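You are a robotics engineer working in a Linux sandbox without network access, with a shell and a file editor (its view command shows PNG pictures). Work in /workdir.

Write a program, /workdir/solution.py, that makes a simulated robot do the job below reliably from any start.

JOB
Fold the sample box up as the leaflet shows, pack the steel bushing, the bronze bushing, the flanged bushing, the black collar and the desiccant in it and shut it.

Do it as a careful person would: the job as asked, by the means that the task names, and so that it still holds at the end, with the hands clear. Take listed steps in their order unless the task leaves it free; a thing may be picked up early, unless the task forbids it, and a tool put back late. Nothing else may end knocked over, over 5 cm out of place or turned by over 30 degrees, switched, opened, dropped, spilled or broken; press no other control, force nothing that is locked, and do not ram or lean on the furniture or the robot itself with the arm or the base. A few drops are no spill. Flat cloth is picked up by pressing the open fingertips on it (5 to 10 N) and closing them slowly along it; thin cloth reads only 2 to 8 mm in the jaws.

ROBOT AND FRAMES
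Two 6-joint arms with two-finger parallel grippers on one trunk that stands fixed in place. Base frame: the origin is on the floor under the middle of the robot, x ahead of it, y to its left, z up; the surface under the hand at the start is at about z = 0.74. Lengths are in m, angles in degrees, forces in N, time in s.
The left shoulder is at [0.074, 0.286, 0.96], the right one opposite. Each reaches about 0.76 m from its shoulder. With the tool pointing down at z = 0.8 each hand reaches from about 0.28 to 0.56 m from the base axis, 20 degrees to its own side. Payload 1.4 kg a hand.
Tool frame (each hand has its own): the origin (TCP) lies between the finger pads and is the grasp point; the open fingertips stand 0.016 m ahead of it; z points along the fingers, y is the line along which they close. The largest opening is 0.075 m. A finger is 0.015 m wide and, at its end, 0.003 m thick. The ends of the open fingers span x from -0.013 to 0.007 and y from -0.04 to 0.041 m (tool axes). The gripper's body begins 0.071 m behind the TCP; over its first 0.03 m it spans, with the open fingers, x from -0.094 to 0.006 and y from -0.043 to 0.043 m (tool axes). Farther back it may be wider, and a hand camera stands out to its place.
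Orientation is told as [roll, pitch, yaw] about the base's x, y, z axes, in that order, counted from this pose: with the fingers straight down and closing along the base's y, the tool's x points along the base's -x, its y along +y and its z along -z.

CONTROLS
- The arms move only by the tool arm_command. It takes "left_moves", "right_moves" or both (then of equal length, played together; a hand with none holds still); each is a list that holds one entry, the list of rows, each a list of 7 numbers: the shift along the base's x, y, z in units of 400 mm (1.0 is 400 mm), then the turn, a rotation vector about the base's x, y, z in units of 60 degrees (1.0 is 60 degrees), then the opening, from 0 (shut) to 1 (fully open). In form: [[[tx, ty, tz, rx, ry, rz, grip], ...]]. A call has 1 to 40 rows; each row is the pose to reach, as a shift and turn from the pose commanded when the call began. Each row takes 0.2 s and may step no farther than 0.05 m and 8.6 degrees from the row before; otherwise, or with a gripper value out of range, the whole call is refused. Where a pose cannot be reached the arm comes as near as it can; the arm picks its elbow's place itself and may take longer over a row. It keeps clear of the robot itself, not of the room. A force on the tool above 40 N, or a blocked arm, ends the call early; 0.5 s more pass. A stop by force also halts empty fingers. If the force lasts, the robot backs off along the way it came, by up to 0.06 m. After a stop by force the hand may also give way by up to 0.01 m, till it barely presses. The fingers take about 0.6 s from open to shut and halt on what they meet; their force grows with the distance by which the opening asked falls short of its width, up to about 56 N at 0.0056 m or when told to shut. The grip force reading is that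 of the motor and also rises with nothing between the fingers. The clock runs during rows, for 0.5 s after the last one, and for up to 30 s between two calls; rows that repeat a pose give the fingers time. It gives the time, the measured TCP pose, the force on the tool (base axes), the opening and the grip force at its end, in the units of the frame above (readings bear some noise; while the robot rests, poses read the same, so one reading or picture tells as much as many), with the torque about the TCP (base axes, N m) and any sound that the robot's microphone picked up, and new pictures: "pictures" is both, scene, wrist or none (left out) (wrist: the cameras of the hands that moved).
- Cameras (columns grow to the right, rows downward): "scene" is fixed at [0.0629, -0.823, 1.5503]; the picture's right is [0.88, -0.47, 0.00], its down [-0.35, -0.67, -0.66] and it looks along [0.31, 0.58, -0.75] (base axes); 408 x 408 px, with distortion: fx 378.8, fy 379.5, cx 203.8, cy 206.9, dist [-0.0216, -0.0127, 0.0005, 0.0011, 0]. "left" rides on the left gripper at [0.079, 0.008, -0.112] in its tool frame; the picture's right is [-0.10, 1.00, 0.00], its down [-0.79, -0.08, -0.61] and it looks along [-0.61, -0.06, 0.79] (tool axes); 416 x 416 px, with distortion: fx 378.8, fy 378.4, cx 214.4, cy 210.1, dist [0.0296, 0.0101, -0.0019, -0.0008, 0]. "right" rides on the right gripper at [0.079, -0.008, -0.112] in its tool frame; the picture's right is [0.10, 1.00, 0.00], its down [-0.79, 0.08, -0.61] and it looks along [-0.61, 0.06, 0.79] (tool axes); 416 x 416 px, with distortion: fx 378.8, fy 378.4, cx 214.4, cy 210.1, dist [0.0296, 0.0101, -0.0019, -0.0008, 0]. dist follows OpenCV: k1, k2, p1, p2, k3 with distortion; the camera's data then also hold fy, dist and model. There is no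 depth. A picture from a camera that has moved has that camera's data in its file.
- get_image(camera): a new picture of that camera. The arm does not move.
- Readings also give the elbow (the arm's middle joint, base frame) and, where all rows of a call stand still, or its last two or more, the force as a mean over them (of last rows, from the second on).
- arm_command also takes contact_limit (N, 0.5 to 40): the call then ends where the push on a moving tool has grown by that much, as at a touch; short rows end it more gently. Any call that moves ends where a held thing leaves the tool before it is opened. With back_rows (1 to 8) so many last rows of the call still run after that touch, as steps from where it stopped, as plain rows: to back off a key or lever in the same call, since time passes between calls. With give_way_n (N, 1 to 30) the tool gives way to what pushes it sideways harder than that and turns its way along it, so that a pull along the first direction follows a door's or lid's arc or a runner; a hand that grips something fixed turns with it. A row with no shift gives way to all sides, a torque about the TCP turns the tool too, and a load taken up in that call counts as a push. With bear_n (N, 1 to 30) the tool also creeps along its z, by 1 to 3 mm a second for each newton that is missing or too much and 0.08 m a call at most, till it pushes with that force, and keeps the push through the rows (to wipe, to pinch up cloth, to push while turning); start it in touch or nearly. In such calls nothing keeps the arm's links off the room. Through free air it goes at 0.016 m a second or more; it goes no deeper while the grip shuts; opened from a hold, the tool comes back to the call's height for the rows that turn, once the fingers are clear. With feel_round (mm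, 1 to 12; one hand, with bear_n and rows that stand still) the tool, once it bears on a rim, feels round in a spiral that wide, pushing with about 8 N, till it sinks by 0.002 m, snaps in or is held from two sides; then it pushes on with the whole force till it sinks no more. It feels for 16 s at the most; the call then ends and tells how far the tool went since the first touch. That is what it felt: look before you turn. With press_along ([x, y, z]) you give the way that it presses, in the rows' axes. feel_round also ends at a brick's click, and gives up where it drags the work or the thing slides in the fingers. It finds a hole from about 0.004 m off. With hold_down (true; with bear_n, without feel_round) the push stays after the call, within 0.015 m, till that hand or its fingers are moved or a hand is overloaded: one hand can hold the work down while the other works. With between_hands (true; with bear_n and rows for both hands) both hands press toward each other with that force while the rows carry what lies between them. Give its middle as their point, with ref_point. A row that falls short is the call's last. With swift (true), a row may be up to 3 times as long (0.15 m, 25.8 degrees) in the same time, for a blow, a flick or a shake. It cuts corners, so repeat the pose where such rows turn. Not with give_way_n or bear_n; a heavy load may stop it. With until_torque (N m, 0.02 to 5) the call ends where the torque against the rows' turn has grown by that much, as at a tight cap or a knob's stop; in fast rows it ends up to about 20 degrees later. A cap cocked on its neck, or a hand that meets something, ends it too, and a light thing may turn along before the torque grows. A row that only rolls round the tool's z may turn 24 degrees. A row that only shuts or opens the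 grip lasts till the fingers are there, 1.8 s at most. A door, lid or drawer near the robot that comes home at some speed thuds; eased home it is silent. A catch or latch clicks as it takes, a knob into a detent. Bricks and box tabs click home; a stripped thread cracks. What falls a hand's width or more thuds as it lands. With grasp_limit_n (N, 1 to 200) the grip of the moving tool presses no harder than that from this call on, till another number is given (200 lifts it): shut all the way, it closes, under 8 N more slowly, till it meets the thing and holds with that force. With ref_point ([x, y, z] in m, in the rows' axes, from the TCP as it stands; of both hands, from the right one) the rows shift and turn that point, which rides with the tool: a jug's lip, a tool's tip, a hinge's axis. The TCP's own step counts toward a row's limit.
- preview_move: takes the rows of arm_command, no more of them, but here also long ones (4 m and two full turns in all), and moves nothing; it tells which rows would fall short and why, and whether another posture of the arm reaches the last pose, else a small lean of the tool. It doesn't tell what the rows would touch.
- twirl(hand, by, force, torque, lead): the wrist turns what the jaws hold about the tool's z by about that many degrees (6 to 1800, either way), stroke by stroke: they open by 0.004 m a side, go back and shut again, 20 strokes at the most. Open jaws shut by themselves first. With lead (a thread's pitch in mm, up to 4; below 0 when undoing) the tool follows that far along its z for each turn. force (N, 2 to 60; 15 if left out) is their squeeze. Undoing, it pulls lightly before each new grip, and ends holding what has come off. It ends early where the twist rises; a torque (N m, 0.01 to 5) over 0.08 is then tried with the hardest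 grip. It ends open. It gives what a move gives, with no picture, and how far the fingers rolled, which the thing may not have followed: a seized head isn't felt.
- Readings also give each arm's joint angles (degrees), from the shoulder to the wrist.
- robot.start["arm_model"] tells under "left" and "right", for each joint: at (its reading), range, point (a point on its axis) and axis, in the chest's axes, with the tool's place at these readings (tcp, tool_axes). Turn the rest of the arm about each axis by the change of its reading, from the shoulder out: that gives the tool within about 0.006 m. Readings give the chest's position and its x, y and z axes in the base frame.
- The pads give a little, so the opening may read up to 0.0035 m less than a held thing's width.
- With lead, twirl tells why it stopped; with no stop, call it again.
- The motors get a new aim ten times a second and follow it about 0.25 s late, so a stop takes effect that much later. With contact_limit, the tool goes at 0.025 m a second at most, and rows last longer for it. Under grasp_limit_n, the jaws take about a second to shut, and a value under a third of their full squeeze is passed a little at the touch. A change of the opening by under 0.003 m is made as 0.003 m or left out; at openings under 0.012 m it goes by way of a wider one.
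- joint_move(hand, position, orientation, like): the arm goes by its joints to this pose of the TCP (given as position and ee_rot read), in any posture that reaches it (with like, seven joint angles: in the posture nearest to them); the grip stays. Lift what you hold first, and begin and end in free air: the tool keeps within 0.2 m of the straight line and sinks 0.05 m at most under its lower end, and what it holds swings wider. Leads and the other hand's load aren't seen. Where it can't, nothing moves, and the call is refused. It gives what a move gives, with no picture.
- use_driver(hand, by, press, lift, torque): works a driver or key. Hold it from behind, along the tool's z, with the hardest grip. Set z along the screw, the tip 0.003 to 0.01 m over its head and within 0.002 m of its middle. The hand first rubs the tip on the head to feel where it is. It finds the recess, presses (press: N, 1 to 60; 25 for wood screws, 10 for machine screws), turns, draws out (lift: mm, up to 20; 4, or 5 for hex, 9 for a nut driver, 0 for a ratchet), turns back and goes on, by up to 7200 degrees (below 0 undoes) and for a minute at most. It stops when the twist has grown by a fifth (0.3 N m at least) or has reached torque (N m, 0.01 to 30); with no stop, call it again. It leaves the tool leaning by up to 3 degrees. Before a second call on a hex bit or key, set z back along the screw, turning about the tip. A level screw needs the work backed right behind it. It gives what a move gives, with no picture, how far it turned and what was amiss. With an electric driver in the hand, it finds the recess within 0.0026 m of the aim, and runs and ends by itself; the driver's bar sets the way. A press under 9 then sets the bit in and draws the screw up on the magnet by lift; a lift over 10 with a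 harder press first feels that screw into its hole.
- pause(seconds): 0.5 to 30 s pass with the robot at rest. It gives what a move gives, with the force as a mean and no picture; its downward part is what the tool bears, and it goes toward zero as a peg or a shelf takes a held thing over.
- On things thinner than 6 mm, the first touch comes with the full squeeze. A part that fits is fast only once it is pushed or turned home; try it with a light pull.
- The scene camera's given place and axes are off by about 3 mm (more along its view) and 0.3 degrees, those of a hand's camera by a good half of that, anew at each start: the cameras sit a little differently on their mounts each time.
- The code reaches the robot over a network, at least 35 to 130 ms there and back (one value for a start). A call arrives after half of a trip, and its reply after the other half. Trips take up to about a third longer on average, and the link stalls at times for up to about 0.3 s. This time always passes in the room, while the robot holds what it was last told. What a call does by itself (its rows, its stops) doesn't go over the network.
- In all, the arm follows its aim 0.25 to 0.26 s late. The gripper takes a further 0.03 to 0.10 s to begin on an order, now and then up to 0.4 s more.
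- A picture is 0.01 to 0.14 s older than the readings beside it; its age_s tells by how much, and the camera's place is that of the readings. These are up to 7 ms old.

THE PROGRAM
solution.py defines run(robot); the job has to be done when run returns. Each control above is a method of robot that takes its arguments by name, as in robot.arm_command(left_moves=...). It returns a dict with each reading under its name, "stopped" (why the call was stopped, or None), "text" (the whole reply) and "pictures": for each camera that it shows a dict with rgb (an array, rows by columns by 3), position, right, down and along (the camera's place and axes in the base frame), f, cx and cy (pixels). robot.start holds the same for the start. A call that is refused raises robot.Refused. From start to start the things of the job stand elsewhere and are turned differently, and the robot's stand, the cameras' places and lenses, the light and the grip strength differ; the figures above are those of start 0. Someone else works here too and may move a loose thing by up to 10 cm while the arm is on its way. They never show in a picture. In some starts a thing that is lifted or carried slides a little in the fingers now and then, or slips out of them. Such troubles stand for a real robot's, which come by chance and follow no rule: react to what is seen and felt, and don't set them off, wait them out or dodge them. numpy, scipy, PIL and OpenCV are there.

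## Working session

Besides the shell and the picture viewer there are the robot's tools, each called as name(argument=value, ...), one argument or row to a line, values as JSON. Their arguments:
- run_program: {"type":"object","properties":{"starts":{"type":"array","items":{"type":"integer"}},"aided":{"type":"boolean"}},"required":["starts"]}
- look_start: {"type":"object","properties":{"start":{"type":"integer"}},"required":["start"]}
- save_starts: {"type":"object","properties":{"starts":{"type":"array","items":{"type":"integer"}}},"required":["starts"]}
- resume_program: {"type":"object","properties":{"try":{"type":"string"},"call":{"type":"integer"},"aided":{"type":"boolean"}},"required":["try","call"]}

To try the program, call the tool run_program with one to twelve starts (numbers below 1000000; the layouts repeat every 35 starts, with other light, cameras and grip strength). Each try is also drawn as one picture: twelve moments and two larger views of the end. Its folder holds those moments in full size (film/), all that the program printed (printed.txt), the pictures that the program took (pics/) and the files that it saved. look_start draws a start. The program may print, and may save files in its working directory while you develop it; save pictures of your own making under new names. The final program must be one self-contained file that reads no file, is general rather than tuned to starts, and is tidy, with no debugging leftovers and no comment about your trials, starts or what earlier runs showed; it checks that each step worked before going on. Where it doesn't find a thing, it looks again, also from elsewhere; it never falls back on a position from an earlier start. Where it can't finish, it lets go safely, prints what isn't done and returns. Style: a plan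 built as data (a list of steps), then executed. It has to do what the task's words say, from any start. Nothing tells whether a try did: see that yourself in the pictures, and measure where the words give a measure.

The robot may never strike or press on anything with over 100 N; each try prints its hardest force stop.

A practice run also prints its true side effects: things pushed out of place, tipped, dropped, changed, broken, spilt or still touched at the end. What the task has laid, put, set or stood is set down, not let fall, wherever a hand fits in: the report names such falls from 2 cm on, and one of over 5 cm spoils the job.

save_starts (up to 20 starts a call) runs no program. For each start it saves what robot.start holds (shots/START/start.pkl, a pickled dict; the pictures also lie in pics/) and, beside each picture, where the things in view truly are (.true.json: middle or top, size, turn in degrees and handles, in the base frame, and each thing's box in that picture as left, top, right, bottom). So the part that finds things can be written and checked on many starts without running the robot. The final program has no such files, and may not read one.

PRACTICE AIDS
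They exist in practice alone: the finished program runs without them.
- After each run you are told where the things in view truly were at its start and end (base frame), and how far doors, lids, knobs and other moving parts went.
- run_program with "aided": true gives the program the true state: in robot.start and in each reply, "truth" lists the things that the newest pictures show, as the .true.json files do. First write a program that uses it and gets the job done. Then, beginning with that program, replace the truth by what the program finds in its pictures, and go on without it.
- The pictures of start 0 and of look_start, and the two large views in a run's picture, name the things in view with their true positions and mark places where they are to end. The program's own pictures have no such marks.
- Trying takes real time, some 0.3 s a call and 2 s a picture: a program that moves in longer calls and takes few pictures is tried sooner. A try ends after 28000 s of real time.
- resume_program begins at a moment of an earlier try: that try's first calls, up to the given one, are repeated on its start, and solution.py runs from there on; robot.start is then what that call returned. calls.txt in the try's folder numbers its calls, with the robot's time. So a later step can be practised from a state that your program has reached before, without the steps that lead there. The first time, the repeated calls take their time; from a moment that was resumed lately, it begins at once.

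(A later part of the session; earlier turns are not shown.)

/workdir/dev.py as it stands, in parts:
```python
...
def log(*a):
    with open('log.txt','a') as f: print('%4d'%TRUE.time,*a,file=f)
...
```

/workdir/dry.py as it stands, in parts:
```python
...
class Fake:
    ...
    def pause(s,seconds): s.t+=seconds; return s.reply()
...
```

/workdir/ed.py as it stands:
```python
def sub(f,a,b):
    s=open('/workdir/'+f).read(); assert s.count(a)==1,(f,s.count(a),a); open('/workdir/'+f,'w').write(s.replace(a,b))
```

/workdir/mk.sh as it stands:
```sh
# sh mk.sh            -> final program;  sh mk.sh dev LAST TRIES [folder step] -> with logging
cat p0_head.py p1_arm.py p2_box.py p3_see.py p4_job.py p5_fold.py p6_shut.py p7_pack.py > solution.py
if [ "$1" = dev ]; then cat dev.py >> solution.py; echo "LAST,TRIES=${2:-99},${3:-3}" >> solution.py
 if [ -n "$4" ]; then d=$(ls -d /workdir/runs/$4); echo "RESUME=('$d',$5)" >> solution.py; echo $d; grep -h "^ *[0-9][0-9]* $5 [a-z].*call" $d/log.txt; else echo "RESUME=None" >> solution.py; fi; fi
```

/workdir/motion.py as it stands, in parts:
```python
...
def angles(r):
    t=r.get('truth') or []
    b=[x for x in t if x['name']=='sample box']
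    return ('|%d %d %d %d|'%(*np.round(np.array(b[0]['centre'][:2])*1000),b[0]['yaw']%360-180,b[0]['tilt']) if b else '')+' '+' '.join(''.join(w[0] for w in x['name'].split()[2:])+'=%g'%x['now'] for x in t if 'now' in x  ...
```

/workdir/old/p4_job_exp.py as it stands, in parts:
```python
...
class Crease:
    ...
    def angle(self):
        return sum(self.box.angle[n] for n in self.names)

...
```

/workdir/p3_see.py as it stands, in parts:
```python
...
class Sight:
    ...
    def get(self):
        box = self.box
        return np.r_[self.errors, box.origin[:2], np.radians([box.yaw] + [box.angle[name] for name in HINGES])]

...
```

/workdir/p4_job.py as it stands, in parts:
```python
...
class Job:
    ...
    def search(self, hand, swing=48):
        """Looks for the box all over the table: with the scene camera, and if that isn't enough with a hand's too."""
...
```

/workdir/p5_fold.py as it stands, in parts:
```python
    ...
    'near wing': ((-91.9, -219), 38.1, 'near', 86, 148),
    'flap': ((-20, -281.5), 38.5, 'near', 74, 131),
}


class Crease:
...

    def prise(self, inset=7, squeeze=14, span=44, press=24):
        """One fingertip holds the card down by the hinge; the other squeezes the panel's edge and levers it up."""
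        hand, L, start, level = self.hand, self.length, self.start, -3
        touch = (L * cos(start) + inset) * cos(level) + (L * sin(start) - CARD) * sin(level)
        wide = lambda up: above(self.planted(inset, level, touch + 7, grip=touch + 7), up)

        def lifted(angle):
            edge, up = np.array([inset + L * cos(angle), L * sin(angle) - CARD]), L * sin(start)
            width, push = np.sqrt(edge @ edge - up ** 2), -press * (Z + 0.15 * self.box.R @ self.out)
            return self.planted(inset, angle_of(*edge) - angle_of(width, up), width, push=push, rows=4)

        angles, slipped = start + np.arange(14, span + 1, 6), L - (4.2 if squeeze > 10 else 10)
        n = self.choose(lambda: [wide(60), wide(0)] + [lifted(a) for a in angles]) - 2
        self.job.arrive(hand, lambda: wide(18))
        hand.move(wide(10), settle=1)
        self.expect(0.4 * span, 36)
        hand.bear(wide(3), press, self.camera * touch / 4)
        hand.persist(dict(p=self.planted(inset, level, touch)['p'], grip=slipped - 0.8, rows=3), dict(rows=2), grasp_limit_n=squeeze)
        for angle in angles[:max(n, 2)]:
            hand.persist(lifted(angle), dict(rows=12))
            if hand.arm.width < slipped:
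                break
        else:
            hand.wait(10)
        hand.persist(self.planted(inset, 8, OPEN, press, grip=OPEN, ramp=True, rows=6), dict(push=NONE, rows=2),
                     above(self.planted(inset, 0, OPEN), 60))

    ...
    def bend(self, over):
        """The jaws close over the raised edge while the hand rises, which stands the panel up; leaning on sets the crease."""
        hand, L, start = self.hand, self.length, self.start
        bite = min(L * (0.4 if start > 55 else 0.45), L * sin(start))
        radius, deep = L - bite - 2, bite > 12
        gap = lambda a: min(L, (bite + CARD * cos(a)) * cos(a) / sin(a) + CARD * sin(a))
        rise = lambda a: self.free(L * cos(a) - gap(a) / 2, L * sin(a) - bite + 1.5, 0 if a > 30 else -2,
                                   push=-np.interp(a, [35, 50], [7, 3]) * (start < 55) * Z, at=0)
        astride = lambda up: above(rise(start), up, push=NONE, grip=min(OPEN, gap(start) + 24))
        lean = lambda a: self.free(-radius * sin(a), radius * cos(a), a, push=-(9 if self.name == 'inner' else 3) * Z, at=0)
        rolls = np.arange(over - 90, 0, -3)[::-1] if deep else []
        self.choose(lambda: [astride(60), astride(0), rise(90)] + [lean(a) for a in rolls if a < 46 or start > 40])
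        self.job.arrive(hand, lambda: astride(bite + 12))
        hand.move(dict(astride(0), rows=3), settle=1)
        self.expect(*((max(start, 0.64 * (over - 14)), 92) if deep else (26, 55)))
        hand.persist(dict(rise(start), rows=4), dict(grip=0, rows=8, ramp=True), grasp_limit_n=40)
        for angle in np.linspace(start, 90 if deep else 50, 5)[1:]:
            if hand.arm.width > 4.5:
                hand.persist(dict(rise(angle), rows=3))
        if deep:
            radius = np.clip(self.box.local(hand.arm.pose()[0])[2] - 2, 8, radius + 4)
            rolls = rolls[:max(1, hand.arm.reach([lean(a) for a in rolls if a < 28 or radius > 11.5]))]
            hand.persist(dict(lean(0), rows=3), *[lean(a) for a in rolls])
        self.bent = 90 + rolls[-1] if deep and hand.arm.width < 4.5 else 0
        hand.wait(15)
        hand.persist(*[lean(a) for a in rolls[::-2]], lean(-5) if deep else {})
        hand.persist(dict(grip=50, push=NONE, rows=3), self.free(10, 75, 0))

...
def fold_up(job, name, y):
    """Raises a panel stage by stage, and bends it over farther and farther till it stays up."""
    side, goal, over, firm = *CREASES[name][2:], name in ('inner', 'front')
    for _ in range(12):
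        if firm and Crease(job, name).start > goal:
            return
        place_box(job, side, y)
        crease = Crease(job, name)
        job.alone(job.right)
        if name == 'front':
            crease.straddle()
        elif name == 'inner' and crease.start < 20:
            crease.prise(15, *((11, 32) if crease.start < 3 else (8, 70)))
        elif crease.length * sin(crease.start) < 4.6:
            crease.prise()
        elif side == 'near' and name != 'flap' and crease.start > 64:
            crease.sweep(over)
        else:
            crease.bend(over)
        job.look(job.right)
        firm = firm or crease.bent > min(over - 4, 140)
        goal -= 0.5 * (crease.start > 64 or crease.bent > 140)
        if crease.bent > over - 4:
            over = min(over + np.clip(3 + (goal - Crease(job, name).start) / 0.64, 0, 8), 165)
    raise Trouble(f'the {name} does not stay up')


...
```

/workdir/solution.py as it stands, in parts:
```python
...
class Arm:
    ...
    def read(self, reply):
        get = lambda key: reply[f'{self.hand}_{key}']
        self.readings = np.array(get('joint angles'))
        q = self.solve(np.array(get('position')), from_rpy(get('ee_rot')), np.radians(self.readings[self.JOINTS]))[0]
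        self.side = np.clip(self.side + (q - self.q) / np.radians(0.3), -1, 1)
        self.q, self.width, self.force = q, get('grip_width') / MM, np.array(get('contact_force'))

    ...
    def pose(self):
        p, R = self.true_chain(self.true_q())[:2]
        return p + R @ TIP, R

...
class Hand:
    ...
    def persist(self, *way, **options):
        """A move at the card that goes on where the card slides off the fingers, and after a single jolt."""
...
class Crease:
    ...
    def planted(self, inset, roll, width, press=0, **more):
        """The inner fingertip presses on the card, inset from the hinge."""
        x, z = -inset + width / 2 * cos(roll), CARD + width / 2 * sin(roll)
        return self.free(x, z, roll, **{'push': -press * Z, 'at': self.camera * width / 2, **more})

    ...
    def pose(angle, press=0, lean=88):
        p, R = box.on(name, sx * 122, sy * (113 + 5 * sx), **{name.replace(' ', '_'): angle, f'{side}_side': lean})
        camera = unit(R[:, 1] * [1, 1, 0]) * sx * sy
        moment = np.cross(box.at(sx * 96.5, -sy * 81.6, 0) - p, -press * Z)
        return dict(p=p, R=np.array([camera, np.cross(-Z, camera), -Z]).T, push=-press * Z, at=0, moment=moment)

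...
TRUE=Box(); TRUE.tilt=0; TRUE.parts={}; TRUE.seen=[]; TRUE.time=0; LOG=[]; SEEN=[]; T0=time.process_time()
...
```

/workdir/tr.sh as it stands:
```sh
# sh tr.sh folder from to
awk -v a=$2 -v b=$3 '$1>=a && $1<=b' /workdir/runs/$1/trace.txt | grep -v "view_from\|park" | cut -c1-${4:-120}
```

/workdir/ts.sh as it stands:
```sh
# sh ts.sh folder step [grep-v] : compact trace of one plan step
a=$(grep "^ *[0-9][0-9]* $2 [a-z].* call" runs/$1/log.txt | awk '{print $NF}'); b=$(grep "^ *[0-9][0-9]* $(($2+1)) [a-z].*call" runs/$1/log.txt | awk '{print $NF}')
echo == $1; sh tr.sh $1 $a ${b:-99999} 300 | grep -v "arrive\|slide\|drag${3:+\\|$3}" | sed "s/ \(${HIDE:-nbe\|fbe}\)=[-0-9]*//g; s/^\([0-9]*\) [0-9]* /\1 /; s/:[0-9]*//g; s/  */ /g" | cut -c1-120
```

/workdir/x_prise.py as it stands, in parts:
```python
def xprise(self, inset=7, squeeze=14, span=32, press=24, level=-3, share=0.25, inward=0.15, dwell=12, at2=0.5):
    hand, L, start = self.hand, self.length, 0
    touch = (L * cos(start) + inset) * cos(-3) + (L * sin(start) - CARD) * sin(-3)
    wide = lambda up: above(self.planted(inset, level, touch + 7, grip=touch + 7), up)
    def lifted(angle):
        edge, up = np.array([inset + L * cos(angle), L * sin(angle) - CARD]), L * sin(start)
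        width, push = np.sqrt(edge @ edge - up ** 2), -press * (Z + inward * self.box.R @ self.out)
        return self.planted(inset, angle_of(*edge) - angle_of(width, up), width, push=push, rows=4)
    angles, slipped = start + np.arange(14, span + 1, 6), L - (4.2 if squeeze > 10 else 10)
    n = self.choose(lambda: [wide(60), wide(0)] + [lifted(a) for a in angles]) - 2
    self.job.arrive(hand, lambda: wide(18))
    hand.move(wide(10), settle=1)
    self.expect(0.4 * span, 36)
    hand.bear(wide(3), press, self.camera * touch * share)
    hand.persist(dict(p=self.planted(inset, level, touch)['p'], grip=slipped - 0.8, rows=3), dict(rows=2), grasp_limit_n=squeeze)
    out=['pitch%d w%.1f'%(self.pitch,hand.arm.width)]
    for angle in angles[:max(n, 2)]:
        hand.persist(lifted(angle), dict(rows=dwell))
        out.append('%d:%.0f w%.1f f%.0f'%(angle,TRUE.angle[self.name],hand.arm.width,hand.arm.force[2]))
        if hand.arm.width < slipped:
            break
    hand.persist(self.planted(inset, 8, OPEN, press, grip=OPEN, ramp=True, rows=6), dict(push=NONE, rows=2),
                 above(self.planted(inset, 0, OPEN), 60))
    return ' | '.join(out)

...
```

```bash
cd /workdir && H='ns\|nfe\|ffe\|nbe\|fbe\|fr\|top\|in\|nw\|fl'; HIDE="$H\|fs" sh ts.sh 100_start27 17 | grep prise | sed -n '12,18p'; HIDE="$H\|fs" sh ts.sh 100_start30 17 | grep prise | sed -n '11,17p'; HIDE="$H" sh ts.sh 100_start30 6 | grep prise | sed -n '3,7p;11,17p'
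```

```text
699 r prise [ 108 -215 12] w43.4 g11 [ 4 0 22] |383 -227 -0.0 0| fw=6
700 r prise [ 104 -215 17] w43.1 g10 [ 5 0 15] |383 -227 0.0 0| fw=16
701 r prise [ 102 -214 17] w32.1 g0 [ 3 0 12] |381 -225 -0.3 0| fw=7
702 r prise [ 137 -217 75] w75.0 g0 [-5 1 0] |379 -225 -0.3 0| fw=6
850 r prise [ 139 -223 90] w74.6 g0 [-6 1 3] |399 -228 -0.3 0| fw=6
889 r prise [ 113 -220 25] w51.2 g0 [1 0 0] |400 -229 0.1 0| fw=5
890 r prise [ 111 -221 27] w51.2 g0 [ 5 0 -2] |400 -229 0.1 0| fw=5
891 r prise/bear [ 111 -220 13] w51.1 g0 [ 1 0 24] |400 -229 0.1 0| fw=5
892 r prise [ 109 -220 15] w43.4 g11 [ 3 1 19] |401 -229 -0.0 0| fw=6
893 r prise [ 103 -221 21] w43.0 g8 [ 4 0 12] |401 -229 0.0 0| fw=16
894 r prise [ 100 -220 23] w33.1 g0 [ 3 0 10] |399 -228 -0.0 0| fw=7
104 r prise/bear [122 5 13] w60.8 g0 [-5 -1 25] |399 -289 1.0 0| 
105 r prise [121 5 15] w53.2 g14 [ 4 -1 20] |401 -289 1.0 0| 
106 r prise [114 4 22] w52.6 g11 [ 6 -1 15] |401 -289 0.8 0| fs=15
107 r prise [112 4 26] w52.2 g8 [ 6 0 13] |401 -289 0.8 0| fs=21
108 r prise [106 4 27] w42.8 g0 [ 6 0 11] |399 -289 1.0 0| fs=6
120 r prise/bear [123 4 13] w60.0 g0 [ 3 0 24] |398 -289 1.0 0| fs=6
121 r prise [121 5 15] w51.8 g13 [ 4 0 20] |399 -289 1.0 0| fs=6
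122 r prise [114 5 23] w51.2 g9 [ 5 0 14] |399 -289 1.0 0| fs=20
123 r prise [111 5 24] w42.4 g0 [ 6 0 13] |394 -289 1.8 0| fs=7
124 r prise [143 4 88] w74.8 g0 [-6 0 2] |391 -289 1.8 0| fs=6
133 r prise [121 2 27] w61.2 g0 [-2 0 2] |391 -289 1.8 0| fs=6
134 r prise [123 1 31] w61.2 g0 [-5 0 1] |391 -289 1.8 0| fs=6
```

```bash
cd /workdir && sed -i 's/L - (4.2 if squeeze > 10 else 10)/L - 7/' x_prise.py && sh mk.sh dev 17 1 100_start29 17; cat x_prise.py >> solution.py; cat >> solution.py <<'E'
VARIANTS=[dict(level=-5,share=0.15,squeeze=18,span=44)]
E
```

```text
/workdir/runs/100_start29
2125 17 fold up the far wing call 757 
```

resume_program(
  try="100_start29",
  call=757,
  aided=true,
)

```text
start 29: the program ran to its end; ended at 2216 s after 40 calls; force stops 0; side effects: none; picture: runs/102_start29/film.png
truly, at the start (base frame, m): sample box middle [0.478, -0.142, 0.741], turned 159.0 degrees; steel bushing middle [0.539, 0.106, 0.75], turned 32.0 degrees; sample box inside top [0.478, -0.143, 0.743], turned 159.0 degrees; bronze bushing middle [0.657, 0.13, 0.75], turned -37.0 degrees; flanged bushing middle [0.602, 0.25, 0.75], turned 27.0 degrees; black collar middle [0.485, 0.251, 0.748], turned -150.0 degrees; desiccant middle [0.371, 0.139, 0.75], turned -85.0 degrees; sample box right side middle [0.366, -0.098, 0.741], turned to 0.0 degrees (shut 90.0, open 0.0); sample box right back ear middle [0.328, -0.196, 0.741], turned to 0.0 degrees (shut 90.0, open 0.0); sample box right front ear middle [0.405, 0.002, 0.741], turned to -0.0 degrees (shut 90.0, open 0.0); sample box back wall middle [0.44, -0.24, 0.741], turned to -0.0 degrees (shut 90.0, open 0.0); sample box right lid wing middle [0.3, -0.296, 0.741],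 turned to 0.0 degrees (shut 90.0, open 0.0); sample box front wall middle [0.516, -0.043, 0.741], turned to -0.0 degrees (shut 90.0, open 0.0); sample box wall top middle [0.526, -0.018, 0.741], turned to -0.0 degrees (shut 90.0, open 0.0); sample box inner wall middle [0.536, 0.006, 0.741], turned to 0.0 degrees (shut 90.0, open 0.0); sample box lid middle [0.404, -0.333, 0.741], turned to -0.0 degrees (shut 90.0, open 0.0)
truly, at the end (base frame, m): sample box middle [0.393, -0.227, 0.742], turned -180.0 degrees; steel bushing middle [0.539, 0.106, 0.75], turned 32.0 degrees; sample box inside top [0.393, -0.229, 0.743], turned -180.0 degrees; bronze bushing middle [0.657, 0.13, 0.75], turned -37.0 degrees; flanged bushing middle [0.602, 0.25, 0.75], turned 27.0 degrees; black collar middle [0.485, 0.251, 0.748], turned -150.0 degrees; desiccant middle [0.371, 0.139, 0.75], turned -85.0 degrees; sample box left lid wing middle [0.504, -0.435, 0.742], turned to 2.5 degrees (shut 90.0, open 0.0); sample box lid flap middle [0.394, -0.513, 0.76], turned to 77.9 degrees (shut 90.0, open 0.0); sample box lid middle [0.394, -0.432, 0.741], turned to 0.0 degrees (shut 90.0, open 0.0); sample box left back ear middle [0.464, -0.309, 0.765], turned to 80.3 degrees (shut 90.0, open 0.0); sample box back wall middle [0.393, -0.332, 0.742], turned to -0.0 degrees (shut 90.0, open 0.0); sample box right lid wing middle [0.3, -0.436, 0.76], turned to 86.3 degrees (shut 90.0, open 0.0); sample box right back ear middle [0.322, -0.31, 0.765], turned to 80.3 degrees (shut 90.0, open 0.0); sample box left side middle [0.489, -0.227, 0.765], turned to 89.3 degrees (shut 90.0, open 0.0); sample box right side middle [0.296, -0.228, 0.765], turned to 89.0 degrees (shut 90.0, open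 0.0)
truly, parts that move: sample box right side turns from 90 (shut) to 0 (open) degrees: 0 at the start, 0 to 89 on the way, 89 at the end; sample box right back ear turns from 90 (shut) to 0 (open) degrees: 0 at the start, 0 to 80.4 on the way, 80.3 at the end; sample box right front ear turns from 90 (shut) to 0 (open) degrees: -0 at the start, -0 to -0 on the way, -0 at the end; sample box back wall turns from 90 (shut) to 0 (open) degrees: -0 at the start, -0.3 to -0 on the way, -0 at the end; sample box right lid wing turns from 90 (shut) to 0 (open) degrees: 0 at the start, 0 to 86.4 on the way, 86.3 at the end; sample box front wall turns from 90 (shut) to 0 (open) degrees: -0 at the start, -0 to 89.4 on the way, 89.4 at the end; sample box wall top turns from 90 (shut) to 0 (open) degrees: -0 at the start, -0 to 86.4 on the way, 86.3 at the end; sample box inner wall turns from 90 (shut) to 0 (open) degrees: 0 at the start, 0 to 92.8 on the way, 92.8 at the end
{'level': -5, 'share': 0.15, 'squeeze': 18, 'span': 44} from 0 pitch0 w39.1 | 14:14 w38.6 f12 | 20:2 w31.5 f11 | 26:2 w31.5 f8 | 32:2 w31.5 f8 | 38:2 w31.5 f7 | 44:2 w31.5 f6 rest 3
t2216 cpu2 |393 -227 0.3 0| fr=89 top=86 in=93 fl=78 ns=89 nfe=90 nbe=80 nw=86 fs=89 ffe=90 fbe=80 fw=2
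```

```bash
cd /workdir && python - <<'E'
s=open('x_prise.py').read()
a=s.index("    for angle in angles[:max(n, 2)]:"); b=s.index("    hand.persist(self.planted(inset, 8")
s=s[:a]+'''    for k,angle in enumerate(SEQ):
        hand.persist(dict(lifted(angle),rows=2), dict(rows=dwell)); r=hand.robot.pause(seconds=0.5)
        p,R=hand.arm.pose(); roll=np.degrees(np.arcsin(R[2,1]))*self.camera
        out.append('%d:%.1f r%.1f w%.1f g%.0f f%.0f,%.0f'%(angle,TRUE.angle[self.name],roll,hand.arm.width,r['right_grasp_force'],hand.arm.force[0],hand.arm.force[2]))
        if k%3==0: cv2.imwrite('pr%d.png'%k,hand.robot.get_image(camera='right')['pictures']['right']['rgb'][:,:,::-1])
        if hand.arm.width < slipped+1.5:
            break
'''+s[b:]
open('x_prise2.py','w').write(s)
E
sh mk.sh dev 17 1 100_start29 17; cat x_prise2.py >> solution.py; cat >> solution.py <<'E'
VARIANTS=[dict(level=-5,share=0.2,squeeze=14,span=44,dwell=1)]
SEQ=[2,5,8,11,14,14,14,14,17,20,23,26,29,32,35,38,41,44]
E
```

```text
/workdir/runs/100_start29
2125 17 fold up the far wing call 757 
```

resume_program(
  try="100_start29",
  call=757,
  aided=true,
)

```text
start 29: the program ran to its end; ended at 2220 s after 60 calls; force stops 0; side effects: none; picture: runs/103_start29/film.png
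truly, at the start (base frame, m): sample box middle [0.478, -0.142, 0.741], turned 159.0 degrees; steel bushing middle [0.539, 0.106, 0.75], turned 32.0 degrees; sample box inside top [0.478, -0.143, 0.743], turned 159.0 degrees; bronze bushing middle [0.657, 0.13, 0.75], turned -37.0 degrees; flanged bushing middle [0.602, 0.25, 0.75], turned 27.0 degrees; black collar middle [0.485, 0.251, 0.748], turned -150.0 degrees; desiccant middle [0.371, 0.139, 0.75], turned -85.0 degrees; sample box right side middle [0.366, -0.098, 0.741], turned to 0.0 degrees (shut 90.0, open 0.0); sample box right back ear middle [0.328, -0.196, 0.741], turned to 0.0 degrees (shut 90.0, open 0.0); sample box right front ear middle [0.405, 0.002, 0.741], turned to -0.0 degrees (shut 90.0, open 0.0); sample box back wall middle [0.44, -0.24, 0.741], turned to -0.0 degrees (shut 90.0, open 0.0); sample box right lid wing middle [0.3, -0.296, 0.741], turned to 0.0 degrees (shut 90.0, open 0.0); sample box front wall middle [0.516, -0.043, 0.741], turned to -0.0 degrees (shut 90.0, open 0.0); sample box wall top middle [0.526, -0.018, 0.741], turned to -0.0 degrees (shut 90.0, open 0.0); sample box inner wall middle [0.536, 0.006, 0.741], turned to 0.0 degrees (shut 90.0, open 0.0); sample box lid middle [0.404, -0.333, 0.741], turned to -0.0 degrees (shut 90.0, open 0.0)
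truly, at the end (base frame, m): sample box middle [0.393, -0.226, 0.742], turned -180.0 degrees; steel bushing middle [0.539, 0.106, 0.75], turned 32.0 degrees; sample box inside top [0.393, -0.227, 0.743], turned -180.0 degrees; bronze bushing middle [0.657, 0.13, 0.75], turned -37.0 degrees; flanged bushing middle [0.602, 0.25, 0.75], turned 27.0 degrees; black collar middle [0.485, 0.251, 0.748], turned -150.0 degrees; desiccant middle [0.371, 0.139, 0.75], turned -85.0 degrees; sample box left lid wing middle [0.504, -0.433, 0.743], turned to 4.3 degrees (shut 90.0, open 0.0); sample box lid flap middle [0.395, -0.511, 0.76], turned to 77.8 degrees (shut 90.0, open 0.0); sample box lid middle [0.394, -0.431, 0.741], turned to 0.0 degrees (shut 90.0, open 0.0); sample box left back ear middle [0.464, -0.308, 0.765], turned to 80.3 degrees (shut 90.0, open 0.0); sample box back wall middle [0.393, -0.331, 0.742], turned to -0.0 degrees (shut 90.0, open 0.0); sample box right lid wing middle [0.301, -0.435, 0.76], turned to 86.3 degrees (shut 90.0, open 0.0); sample box right back ear middle [0.322, -0.309, 0.765], turned to 80.3 degrees (shut 90.0, open 0.0); sample box left side middle [0.489, -0.225, 0.765], turned to 89.3 degrees (shut 90.0, open 0.0); sample box right side middle [0.296, -0.226, 0.765], turned to 89.0 degrees (shut 90.0, open 0.0)
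truly, parts that move: sample box right side turns from 90 (shut) to 0 (open) degrees: 0 at the start, 0 to 89 on the way, 89 at the end; sample box right back ear turns from 90 (shut) to 0 (open) degrees: 0 at the start, 0 to 80.4 on the way, 80.3 at the end; sample box right front ear turns from 90 (shut) to 0 (open) degrees: -0 at the start, -0 to -0 on the way, -0 at the end; sample box back wall turns from 90 (shut) to 0 (open) degrees: -0 at the start, -0.7 to -0 on the way, -0 at the end; sample box right lid wing turns from 90 (shut) to 0 (open) degrees: 0 at the start, 0 to 86.4 on the way, 86.3 at the end; sample box front wall turns from 90 (shut) to 0 (open) degrees: -0 at the start, -0 to 89.4 on the way, 89.4 at the end; sample box wall top turns from 90 (shut) to 0 (open) degrees: -0 at the start, -0 to 86.4 on the way, 86.3 at the end; sample box inner wall turns from 90 (shut) to 0 (open) degrees: 0 at the start, 0 to 92.8 on the way, 92.8 at the end
{'level': -5, 'share': 0.2, 'squeeze': 14, 'span': 44, 'dwell': 1} from 0 pitch0 w39.1 | 2:3.6 r1.3 w39.0 g15 f6,16 | 5:6.0 r-1.0 w38.9 g14 f6,16 | 8:8.6 r-3.5 w38.7 g13 f7,15 | 11:11.1 r-5.8 w38.6 g13 f6,14 | 14:13.7 r-8.3 w38.4 g12 f6,12 | 14:13.7 r-8.3 w38.4 g11 f6,12 | 14:13.8 r-8.4 w38.4 g11 f7,12 | 14:13.8 r-8.4 w38.4 g11 f6,12 | 17:16.5 r-11.1 w38.1 g10 f6,11 | 20:18.9 r-13.2 w38.0 g9 f7,9 | 23:3.8 r-15.3 w30.8 g0 f3,8 rest 4
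t2220 cpu2 |393 -226 0.3 0| fr=89 top=86 in=93 fl=78 ns=89 nfe=90 nbe=80 nw=86 fs=89 ffe=90 fbe=80 fw=4
```

```bash
cd /workdir && sed -i 's/hand.persist(dict(lifted(angle),rows=2), dict(rows=dwell)); r=/hand.persist(dict(lifted(angle),rows=2), dict(rows=dwell), grasp_limit_n=SQ(angle)); r=/; /cv2.imwrite/d' x_prise2.py
sh mk.sh dev 17 1 100_start29 17; cat x_prise2.py >> solution.py; cat >> solution.py <<'E'
VARIANTS=[dict(level=-5,share=0.2,squeeze=14,span=44,dwell=3)]
SEQ=[8,11,14,17,20,23,26,29,32,35,38,41,44]
SQ=lambda a: 14 if a<10 else 28
E
```

```text
/workdir/runs/100_start29
2125 17 fold up the far wing call 757 
```

resume_program(
  try="100_start29",
  call=757,
  aided=true,
)

```text
start 29: the program ran to its end; ended at 2200 s after 38 calls; force stops 0; side effects: none; picture: runs/104_start29/film.png
truly, at the start (base frame, m): sample box middle [0.478, -0.142, 0.741], turned 159.0 degrees; steel bushing middle [0.539, 0.106, 0.75], turned 32.0 degrees; sample box inside top [0.478, -0.143, 0.743], turned 159.0 degrees; bronze bushing middle [0.657, 0.13, 0.75], turned -37.0 degrees; flanged bushing middle [0.602, 0.25, 0.75], turned 27.0 degrees; black collar middle [0.485, 0.251, 0.748], turned -150.0 degrees; desiccant middle [0.371, 0.139, 0.75], turned -85.0 degrees; sample box right side middle [0.366, -0.098, 0.741], turned to 0.0 degrees (shut 90.0, open 0.0); sample box right back ear middle [0.328, -0.196, 0.741], turned to 0.0 degrees (shut 90.0, open 0.0); sample box right front ear middle [0.405, 0.002, 0.741], turned to -0.0 degrees (shut 90.0, open 0.0); sample box back wall middle [0.44, -0.24, 0.741], turned to -0.0 degrees (shut 90.0, open 0.0); sample box right lid wing middle [0.3, -0.296, 0.741], turned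 to 0.0 degrees (shut 90.0, open 0.0); sample box front wall middle [0.516, -0.043, 0.741], turned to -0.0 degrees (shut 90.0, open 0.0); sample box wall top middle [0.526, -0.018, 0.741], turned to -0.0 degrees (shut 90.0, open 0.0); sample box inner wall middle [0.536, 0.006, 0.741], turned to 0.0 degrees (shut 90.0, open 0.0); sample box lid middle [0.404, -0.333, 0.741], turned to -0.0 degrees (shut 90.0, open 0.0)
truly, at the end (base frame, m): sample box middle [0.394, -0.225, 0.742], turned 180.0 degrees; steel bushing middle [0.539, 0.106, 0.75], turned 32.0 degrees; sample box inside top [0.394, -0.227, 0.743], turned 180.0 degrees; bronze bushing middle [0.657, 0.13, 0.75], turned -37.0 degrees; flanged bushing middle [0.602, 0.25, 0.75], turned 27.0 degrees; black collar middle [0.485, 0.251, 0.748], turned -150.0 degrees; desiccant middle [0.371, 0.139, 0.75], turned -85.0 degrees; sample box left lid wing middle [0.503, -0.434, 0.742], turned to -0.0 degrees (shut 90.0, open 0.0); sample box lid flap middle [0.392, -0.511, 0.76], turned to 77.9 degrees (shut 90.0, open 0.0); sample box lid middle [0.393, -0.43, 0.742], turned to 0.0 degrees (shut 90.0, open 0.0); sample box left back ear middle [0.464, -0.308, 0.765], turned to 80.3 degrees (shut 90.0, open 0.0); sample box back wall middle [0.393, -0.33, 0.742], turned to -0.0 degrees (shut 90.0, open 0.0); sample box right lid wing middle [0.299, -0.433, 0.76], turned to 86.3 degrees (shut 90.0, open 0.0); sample box right back ear middle [0.323, -0.307, 0.765], turned to 80.3 degrees (shut 90.0, open 0.0); sample box left side middle [0.49, -0.225, 0.765], turned to 89.8 degrees (shut 90.0, open 0.0); sample box right side middle [0.297, -0.224, 0.765], turned to 89.0 degrees (shut 90.0, open 0.0)
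truly, parts that move: sample box right side turns from 90 (shut) to 0 (open) degrees: 0 at the start, 0 to 89 on the way, 89 at the end; sample box right back ear turns from 90 (shut) to 0 (open) degrees: 0 at the start, 0 to 80.4 on the way, 80.3 at the end; sample box right front ear turns from 90 (shut) to 0 (open) degrees: -0 at the start, -0 to -0 on the way, -0 at the end; sample box back wall turns from 90 (shut) to 0 (open) degrees: -0 at the start, -0.2 to 0.1 on the way, -0 at the end; sample box right lid wing turns from 90 (shut) to 0 (open) degrees: 0 at the start, 0 to 86.4 on the way, 86.3 at the end; sample box front wall turns from 90 (shut) to 0 (open) degrees: -0 at the start, -0 to 89.4 on the way, 89.4 at the end; sample box wall top turns from 90 (shut) to 0 (open) degrees: -0 at the start, -0 to 86.4 on the way, 86.3 at the end; sample box inner wall turns from 90 (shut) to 0 (open) degrees: 0 at the start, 0 to 92.8 on the way, 92.8 at the end
{'level': -5, 'share': 0.2, 'squeeze': 14, 'span': 44, 'dwell': 3} from 0 pitch0 w39.5 | 8:8.5 r-3.2 w39.3 g14 f7,15 | 11:0.1 r-5.6 w30.4 g0 f5,14 rest 0
t2199 cpu2 |394 -225 -0.3 0| fr=89 top=86 in=93 fl=78 ns=89 nfe=90 nbe=80 nw=86 fs=90 ffe=90 fbe=80
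```

```bash
cd /workdir; sh mk.sh dev 17 1 100_start29 17; cat x_prise2.py >> solution.py; cat >> solution.py <<'E'
VARIANTS=[dict(level=-5,share=0.2,squeeze=14,span=44,dwell=3,inward=0.05)]
SEQ=[8,11,14,17,20,23,26,29,32,35,38,41,44]
SQ=lambda a: 9
E
```

```text
/workdir/runs/100_start29
2125 17 fold up the far wing call 757 
```

resume_program(
  try="100_start29",
  call=757,
  aided=true,
)

```text
start 29: the program ran to its end; ended at 2229 s after 60 calls; force stops 0; side effects: none; picture: runs/105_start29/film.png
truly, at the start (base frame, m): sample box middle [0.478, -0.142, 0.741], turned 159.0 degrees; steel bushing middle [0.539, 0.106, 0.75], turned 32.0 degrees; sample box inside top [0.478, -0.143, 0.743], turned 159.0 degrees; bronze bushing middle [0.657, 0.13, 0.75], turned -37.0 degrees; flanged bushing middle [0.602, 0.25, 0.75], turned 27.0 degrees; black collar middle [0.485, 0.251, 0.748], turned -150.0 degrees; desiccant middle [0.371, 0.139, 0.75], turned -85.0 degrees; sample box right side middle [0.366, -0.098, 0.741], turned to 0.0 degrees (shut 90.0, open 0.0); sample box right back ear middle [0.328, -0.196, 0.741], turned to 0.0 degrees (shut 90.0, open 0.0); sample box right front ear middle [0.405, 0.002, 0.741], turned to -0.0 degrees (shut 90.0, open 0.0); sample box back wall middle [0.44, -0.24, 0.741], turned to -0.0 degrees (shut 90.0, open 0.0); sample box right lid wing middle [0.3, -0.296, 0.741], turned to 0.0 degrees (shut 90.0, open 0.0); sample box front wall middle [0.516, -0.043, 0.741], turned to -0.0 degrees (shut 90.0, open 0.0); sample box wall top middle [0.526, -0.018, 0.741], turned to -0.0 degrees (shut 90.0, open 0.0); sample box inner wall middle [0.536, 0.006, 0.741], turned to 0.0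 degrees (shut 90.0, open 0.0); sample box lid middle [0.404, -0.333, 0.741], turned to -0.0 degrees (shut 90.0, open 0.0)
truly, at the end (base frame, m): sample box middle [0.397, -0.227, 0.742], turned -179.0 degrees; steel bushing middle [0.539, 0.106, 0.75], turned 32.0 degrees; sample box inside top [0.397, -0.229, 0.743], turned -179.0 degrees; bronze bushing middle [0.657, 0.13, 0.75], turned -37.0 degrees; flanged bushing middle [0.602, 0.25, 0.75], turned 27.0 degrees; black collar middle [0.485, 0.251, 0.748], turned -150.0 degrees; desiccant middle [0.371, 0.139, 0.75], turned -85.0 degrees; sample box left lid wing middle [0.509, -0.434, 0.745], turned to 12.6 degrees (shut 90.0, open 0.0); sample box lid flap middle [0.401, -0.513, 0.76], turned to 77.9 degrees (shut 90.0, open 0.0); sample box lid middle [0.4, -0.433, 0.741], turned to 0.1 degrees (shut 90.0, open 0.0); sample box left back ear middle [0.469, -0.309, 0.765], turned to 80.3 degrees (shut 90.0, open 0.0); sample box back wall middle [0.398, -0.333, 0.742], turned to -0.1 degrees (shut 90.0, open 0.0); sample box right lid wing middle [0.307, -0.437, 0.76], turned to 86.3 degrees (shut 90.0, open 0.0); sample box right back ear middle [0.327, -0.311, 0.765], turned to 80.3 degrees (shut 90.0, open 0.0); sample box left side middle [0.494, -0.226, 0.765], turned to 89.2 degrees (shut 90.0, open 0.0); sample box right side middle [0.3, -0.229, 0.765], turned to 89.0 degrees (shut 90.0, open 0.0)
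truly, parts that move: sample box right side turns from 90 (shut) to 0 (open) degrees: 0 at the start, 0 to 89 on the way, 89 at the end; sample box right back ear turns from 90 (shut) to 0 (open) degrees: 0 at the start, 0 to 80.4 on the way, 80.3 at the end; sample box right front ear turns from 90 (shut) to 0 (open) degrees: -0 at the start, -0 to -0 on the way, -0 at the end; sample box back wall turns from 90 (shut) to 0 (open) degrees: -0 at the start, -1 to -0 on the way, -0.1 at the end; sample box right lid wing turns from 90 (shut) to 0 (open) degrees: 0 at the start, 0 to 86.4 on the way, 86.3 at the end; sample box front wall turns from 90 (shut) to 0 (open) degrees: -0 at the start, -0 to 89.4 on the way, 89.4 at the end; sample box wall top turns from 90 (shut) to 0 (open) degrees: -0 at the start, -0 to 86.4 on the way, 86.3 at the end; sample box inner wall turns from 90 (shut) to 0 (open) degrees: 0 at the start, 0 to 92.8 on the way, 92.8 at the end
{'level': -5, 'share': 0.2, 'squeeze': 14, 'span': 44, 'dwell': 3, 'inward': 0.05} from 0 pitch0 w39.6 | 8:9.2 r-3.7 w36.5 g6 f5,18 | 11:12.0 r-6.3 w35.1 g13 f4,18 | 14:14.0 r-8.5 w35.1 g12 f5,15 | 17:16.5 r-11.0 w35.0 g12 f6,12 | 20:19.4 r-13.9 w35.0 g12 f6,12 | 23:21.9 r-16.4 w35.0 g12 f6,12 | 26:24.3 r-18.6 w34.8 g12 f7,11 | 29:27.0 r-21.4 w34.8 g12 f5,10 | 32:29.3 r-23.7 w34.8 g11 f6,9 | 35:31.9 r-26.2 w34.8 g11 f5,8 | 38:33.9 r-28.4 w34.8 g10 f5,8 | 41:36.2 r-30.7 w34.7 g10 f5,7 | 44:39.0 r-33.5 w34.7 g10 f5,6 rest 15
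t2228 cpu2 |397 -227 0.9 0| fr=89 top=86 in=93 fl=78 ns=89 nfe=90 nbe=80 nw=86 fs=89 ffe=90 fbe=80 fw=13
```

```bash
cd /workdir && cat > t46.py <<'E'
import sys,re,glob,os
R={}
for d in sys.argv[1:]:
    L=open(d+'/log.txt').read().split('\n'); calls={}
    for l in L:
        m=re.match(r' *\d+ (\d+) [a-z].*call (\d+)',l)
        if m: calls[int(m[1])]=int(m[2])
    T=[l for l in open(d+'/trace.txt')]
    for step,key,Ln in ((6,'fs',47.3),(7,'ns',47.3),(15,'nw',38.1),(16,'fl',38.5),(17,'fw',38.1)):
        if step not in calls: continue
        S=[l for l in T if calls[step]<int(l.split()[0])<calls.get(step+1,1e9)]
        k=next((i for i,l in enumerate(S) if 'prise' in l and 'bear' in l),None)
        if k is None: continue
        w=lambda l: float(re.search(r' w([\d.]+)',l)[1]); peak=0
        for l in S[k+1:]:
            if 'prise' not in l: break
            m=re.search(r' %s=(-?\d+)'%key,l); peak=max(peak,int(m[1]) if m else 0)
        R.setdefault(key,[]).append((round(w(S[k+1])-Ln+3),peak))
for k,v in R.items(): print(k,' '.join('%d:%d'%x for x in sorted(v)))
E
python t46.py runs/09[6-9]_start* runs/100_start* 2>&1 | tail
```

```text
fs 6:20 7:0 7:21 7:21 8:0 8:14 8:15 8:15 8:21 8:21 8:21 9:15 9:21 9:21 9:22 9:22 10:16 10:16 10:21 10:22 10:22
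ns 2:40 3:24 4:30 4:33 4:39 4:40 4:40 4:41 4:41 5:30 5:34 5:40 5:40 6:29 6:40 7:35 7:40 7:40 8:40 9:34 10:41
nw 4:38 5:39 5:39 5:40 6:39 7:38 7:38 7:40 7:40 8:39 8:40 9:39 9:39 9:40 9:40 9:40 10:39 13:0 14:39 14:40
fl 8:37 8:37 8:37 9:38 10:36 10:36 10:37 10:38 10:39 10:42 10:43 11:37 11:37 11:37 11:38 11:38 11:38 12:38 12:38 12:38
fw 9:20 9:20 10:20 10:20 10:21 10:21 11:15 11:21 11:21 11:21 11:21 11:21 11:21 12:21 12:21 12:21 12:21 12:21 12:21 13:0
```

```bash
cd /workdir && mkdir -p old/c105 && cp p?_*.py old/c105/ && cat > e.py <<'E'
from ed import sub
f='p5_fold.py'
sub(f,"def prise(self, inset=7, squeeze=14, span=44, press=24):","def prise(self, inset=7, squeeze=14, span=44, level=-3, gap=7, press=24):")
sub(f,"hand, L, start, level = self.hand, self.length, self.start, -3","hand, L, start = self.hand, self.length, self.start")
sub(f,"self.planted(inset, level, touch + 7, grip=touch + 7)","self.planted(inset, level, touch + gap, grip=touch + gap)")
sub(f,"""            crease.prise()
""","""            crease.prise(**(FAR_PRISE if side == 'far' else {}))
""")
sub(f,"""    'flap': ((-20, -281.5), 38.5, 'near', 74, 131),
}
""","""    'flap': ((-20, -281.5), 38.5, 'near', 74, 131),
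}
FAR_PRISE = dict(inset=-4, squeeze=10, level=-4, gap=10)   # stretched out, the arm presses less hard and lands short
""")
E
python e.py; sh mk.sh dev 17 1 100_start29 17
```

```text
/workdir/runs/100_start29
2125 17 fold up the far wing call 757 
```

resume_program(
  try="100_start29",
  call=757,
  aided=true,
)

```text
start 29: the program ran to its end; ended at 2305 s after 68 calls; force stops 0; side effects: none; picture: runs/106_start29/film.png
truly, at the start (base frame, m): sample box middle [0.478, -0.142, 0.741], turned 159.0 degrees; steel bushing middle [0.539, 0.106, 0.75], turned 32.0 degrees; sample box inside top [0.478, -0.143, 0.743], turned 159.0 degrees; bronze bushing middle [0.657, 0.13, 0.75], turned -37.0 degrees; flanged bushing middle [0.602, 0.25, 0.75], turned 27.0 degrees; black collar middle [0.485, 0.251, 0.748], turned -150.0 degrees; desiccant middle [0.371, 0.139, 0.75], turned -85.0 degrees; sample box right side middle [0.366, -0.098, 0.741], turned to 0.0 degrees (shut 90.0, open 0.0); sample box right back ear middle [0.328, -0.196, 0.741], turned to 0.0 degrees (shut 90.0, open 0.0); sample box right front ear middle [0.405, 0.002, 0.741], turned to -0.0 degrees (shut 90.0, open 0.0); sample box back wall middle [0.44, -0.24, 0.741], turned to -0.0 degrees (shut 90.0, open 0.0); sample box right lid wing middle [0.3, -0.296, 0.741], turned to 0.0 degrees (shut 90.0, open 0.0); sample box front wall middle [0.516, -0.043, 0.741], turned to -0.0 degrees (shut 90.0, open 0.0); sample box wall top middle [0.526, -0.018, 0.741], turned to -0.0 degrees (shut 90.0, open 0.0); sample box inner wall middle [0.536, 0.006, 0.741], turned to 0.0 degrees (shut 90.0, open 0.0); sample box lid middle [0.404, -0.333, 0.741], turned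 to -0.0 degrees (shut 90.0, open 0.0)
truly, at the end (base frame, m): sample box middle [0.409, -0.235, 0.742], turned -179.0 degrees; steel bushing middle [0.539, 0.106, 0.75], turned 32.0 degrees; sample box inside top [0.409, -0.236, 0.743], turned -179.0 degrees; bronze bushing middle [0.657, 0.13, 0.75], turned -37.0 degrees; flanged bushing middle [0.602, 0.25, 0.75], turned 27.0 degrees; black collar middle [0.485, 0.251, 0.748], turned -150.0 degrees; desiccant middle [0.371, 0.139, 0.75], turned -85.0 degrees; sample box wall top middle [0.407, -0.156, 0.789], turned to 86.2 degrees (shut 90.0, open 0.0); sample box inner wall middle [0.407, -0.16, 0.766], turned to 92.9 degrees (shut 90.0, open 0.0); sample box right back ear middle [0.339, -0.318, 0.765], turned to 80.3 degrees (shut 90.0, open 0.0); sample box right side middle [0.312, -0.236, 0.765], turned to 89.0 degrees (shut 90.0, open 0.0); sample box front wall middle [0.407, -0.153, 0.765], turned to 89.4 degrees (shut 90.0, open 0.0); sample box left back ear middle [0.48, -0.316, 0.765], turned to 80.2 degrees (shut 90.0, open 0.0); sample box left side middle [0.505, -0.233, 0.765], turned to 89.3 degrees (shut 90.0, open 0.0); sample box back wall middle [0.41, -0.34, 0.742], turned to -0.0 degrees (shut 90.0, open 0.0); sample box right front ear middle [0.34, -0.157, 0.766], turned to 89.6 degrees (shut 90.0, open 0.0)
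truly, parts that move: sample box right side turns from 90 (shut) to 0 (open) degrees: 0 at the start, 0 to 89 on the way, 89 at the end; sample box right back ear turns from 90 (shut) to 0 (open) degrees: 0 at the start, 0 to 80.4 on the way, 80.3 at the end; sample box right front ear turns from 90 (shut) to 0 (open) degrees: -0 at the start, -0 to 89.6 on the way, 89.6 at the end; sample box back wall turns from 90 (shut) to 0 (open) degrees: -0 at the start, -0.6 to -0 on the way, -0 at the end; sample box right lid wing turns from 90 (shut) to 0 (open) degrees: 0 at the start, 0 to 86.4 on the way, 86.2 at the end; sample box front wall turns from 90 (shut) to 0 (open) degrees: -0 at the start, -0 to 89.4 on the way, 89.4 at the end; sample box wall top turns from 90 (shut) to 0 (open) degrees: -0 at the start, -0 to 86.4 on the way, 86.2 at the end; sample box inner wall turns from 90 (shut) to 0 (open) degrees: 0 at the start, 0 to 92.9 on the way, 92.9 at the end
t2304 cpu4 |409 -235 1.0 0| fr=89 top=86 in=93 fl=78 ns=89 nfe=90 nbe=80 nw=86 fs=89 ffe=90 fbe=80 fw=86
```

```bash
cd /workdir && HIDE='ns\|fs\|nfe\|ffe\|nbe\|fbe\|fr\|top\|in\|nw\|fl' sh ts.sh 106_start29 17 | head -34; sed -n '/^def raise_back/,/^def press_home/p' p6_shut.py
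```

```text
== 106_start29
764 r pinch/jaws [98 7 37] w2.1 g60 [0 2 2] |434 -223 2.9 0|
777 r prise [ 124 -222 27] w43.9 g0 [ 1 -1 2] |399 -228 0.2 0|
778 r prise [ 120 -221 26] w43.9 g0 [ 5 -1 -2] |399 -228 0.2 0|
779 r prise/bear [ 119 -220 10] w43.6 g0 [-1 0 24] |399 -228 0.2 0|
780 r prise [ 119 -221 12] w33.7 g16 [ 4 -1 20] |400 -228 0.5 0|
781 r prise [ 106 -220 20] w33.0 g12 [ 6 0 13] |390 -228 0.5 0| fw=13
782 r prise [ 104 -220 23] w32.9 g12 [ 5 0 12] |390 -228 0.5 0| fw=19
783 r prise [ 100 -220 24] w27.0 g0 [ 4 0 11] |391 -227 0.5 0| fw=3
784 r prise [ 149 -222 85] w75.0 g0 [-5 2 1] |391 -227 0.6 0| fw=4
793 r prise [ 120 -222 27] w45.0 g0 [0 0 1] |391 -227 0.6 0| fw=4
794 r prise [ 116 -221 23] w45.0 g0 [-8 1 1] |391 -227 0.6 0| fw=4
795 r prise/bear [ 118 -220 10] w44.7 g0 [-1 1 24] |391 -227 0.6 0| fw=4
796 r prise [ 118 -220 12] w36.3 g13 [ 4 -1 19] |393 -228 0.8 0| fw=5
797 r prise [ 111 -221 20] w35.9 g11 [ 6 0 11] |390 -227 1.1 0| fw=16
798 r prise [ 108 -221 24] w35.7 g10 [ 6 -1 10] |390 -227 1.1 0| fw=23
799 r prise [ 106 -221 26] w35.6 g9 [6 0 9] |390 -227 1.1 0| fw=30
800 r prise [ 102 -221 28] w35.5 g9 [5 0 8] |390 -227 1.1 0| fw=36
801 r prise [ 98 -222 28] w35.4 g8 [-2 2 16] |390 -227 1.1 0| fw=44
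802 r prise [ 95 -222 30] w35.4 g8 [-4 3 19] |390 -227 1.1 0| fw=50
804 r prise [ 150 -223 85] w74.9 g0 [-5 1 1] |396 -228 0.5 0| fw=22
813 r bend [ 113 -220 18] w62.8 g0 [0 0 3] |396 -228 0.5 0| fw=22
814 r bend [ 112 -221 17] w62.8 g0 [ 4 -1 2] |396 -228 0.5 0| fw=22
815 r bend [ 109 -220 28] w12.3 g28 [-1 2 15] |394 -229 0.7 0| fw=56
816 r bend [ 99 -220 34] w2.5 g32 [4 1 9] |398 -229 0.2 0| fw=85
817 r bend [ 69 -224 28] w2.3 g35 [-1 1 8] |400 -233 1.0 0| fw=144
819 r bend [ 109 -223 35] w2.3 g35 [-4 1 4] |409 -235 0.8 0| fw=88
820 r bend [ 105 -220 94] w50.3 g0 [2 0 0] |409 -235 0.8 0| fw=86
def raise_back(job):
    """Creases the back wall by the far wing, while the box is empty and can be held down from inside."""
    hand, left, box = job.right, job.left, job.box

    def held(back, stance, force=0):
        p = box.on('far wing', 104, -171, back=back, lid=0, far_wing=88)[0]
        R = box.R @ turn(X, stance[0] - back) @ turn(Y, -stance[1]) @ turn(Z, 90) @ DOWN
        return dict(p=p, R=R, push=force * box.frames(back=back, lid=0)['lid'][0][:, 2], at=0)

    for _ in range(3):
        if box.angle['back'] + box.angle['lid'] > 30:
            return
        place_box(job, 'far', WALLED_Y)
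        start = max(0, box.angle['back'])
        arc = lambda stance: [held(a, stance, min(2, a / 8)) for a in np.arange(start, 89, 4)]
        stances = [(roll, pitch) for roll in (35, 28, 20, 12) for pitch in (0, 10, 20)]
        stance, n = hand.choose(stances, lambda stance: [drawn_back(held(start, stance), 50)] + arc(stance))
        job.arrive(hand, lambda: drawn_back(held(start, stance), 45, grip=30))
        pin_base(job)
        hand.move(held(start, stance), settle=1)
        job.expect(3, 1.5, {'back': (38, 0, 55), 'lid': (2, -5, 20), 'top': (87, 78, 96), 'inner': (93, 84, 102)})
        hand.pinch(50, 1, 7, 'far wing')
        way = arc(stance)[:max(1, n - 1)]
        hand.persist(*way)
        hand.wait(10)
        hand.persist(*way[:12:-1], held(46, stance))
        hand.jaws(30)
        hand.move(drawn_back(held(46, stance), 45))
        home = unit((left.arm.points[0] - left.here()['p']) * [1, 1, 0])
        left.persist(dict(push=NONE, rows=2), dict(p=left.here()['p'] + 0.06 * Z + 0.03 * home),
                     dict(p=left.here()['p'] + 0.07 * Z + 0.17 * home))
        job.look(job.alone(hand))
    raise Trouble('the back wall does not stay up')


def press_home(job):
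```

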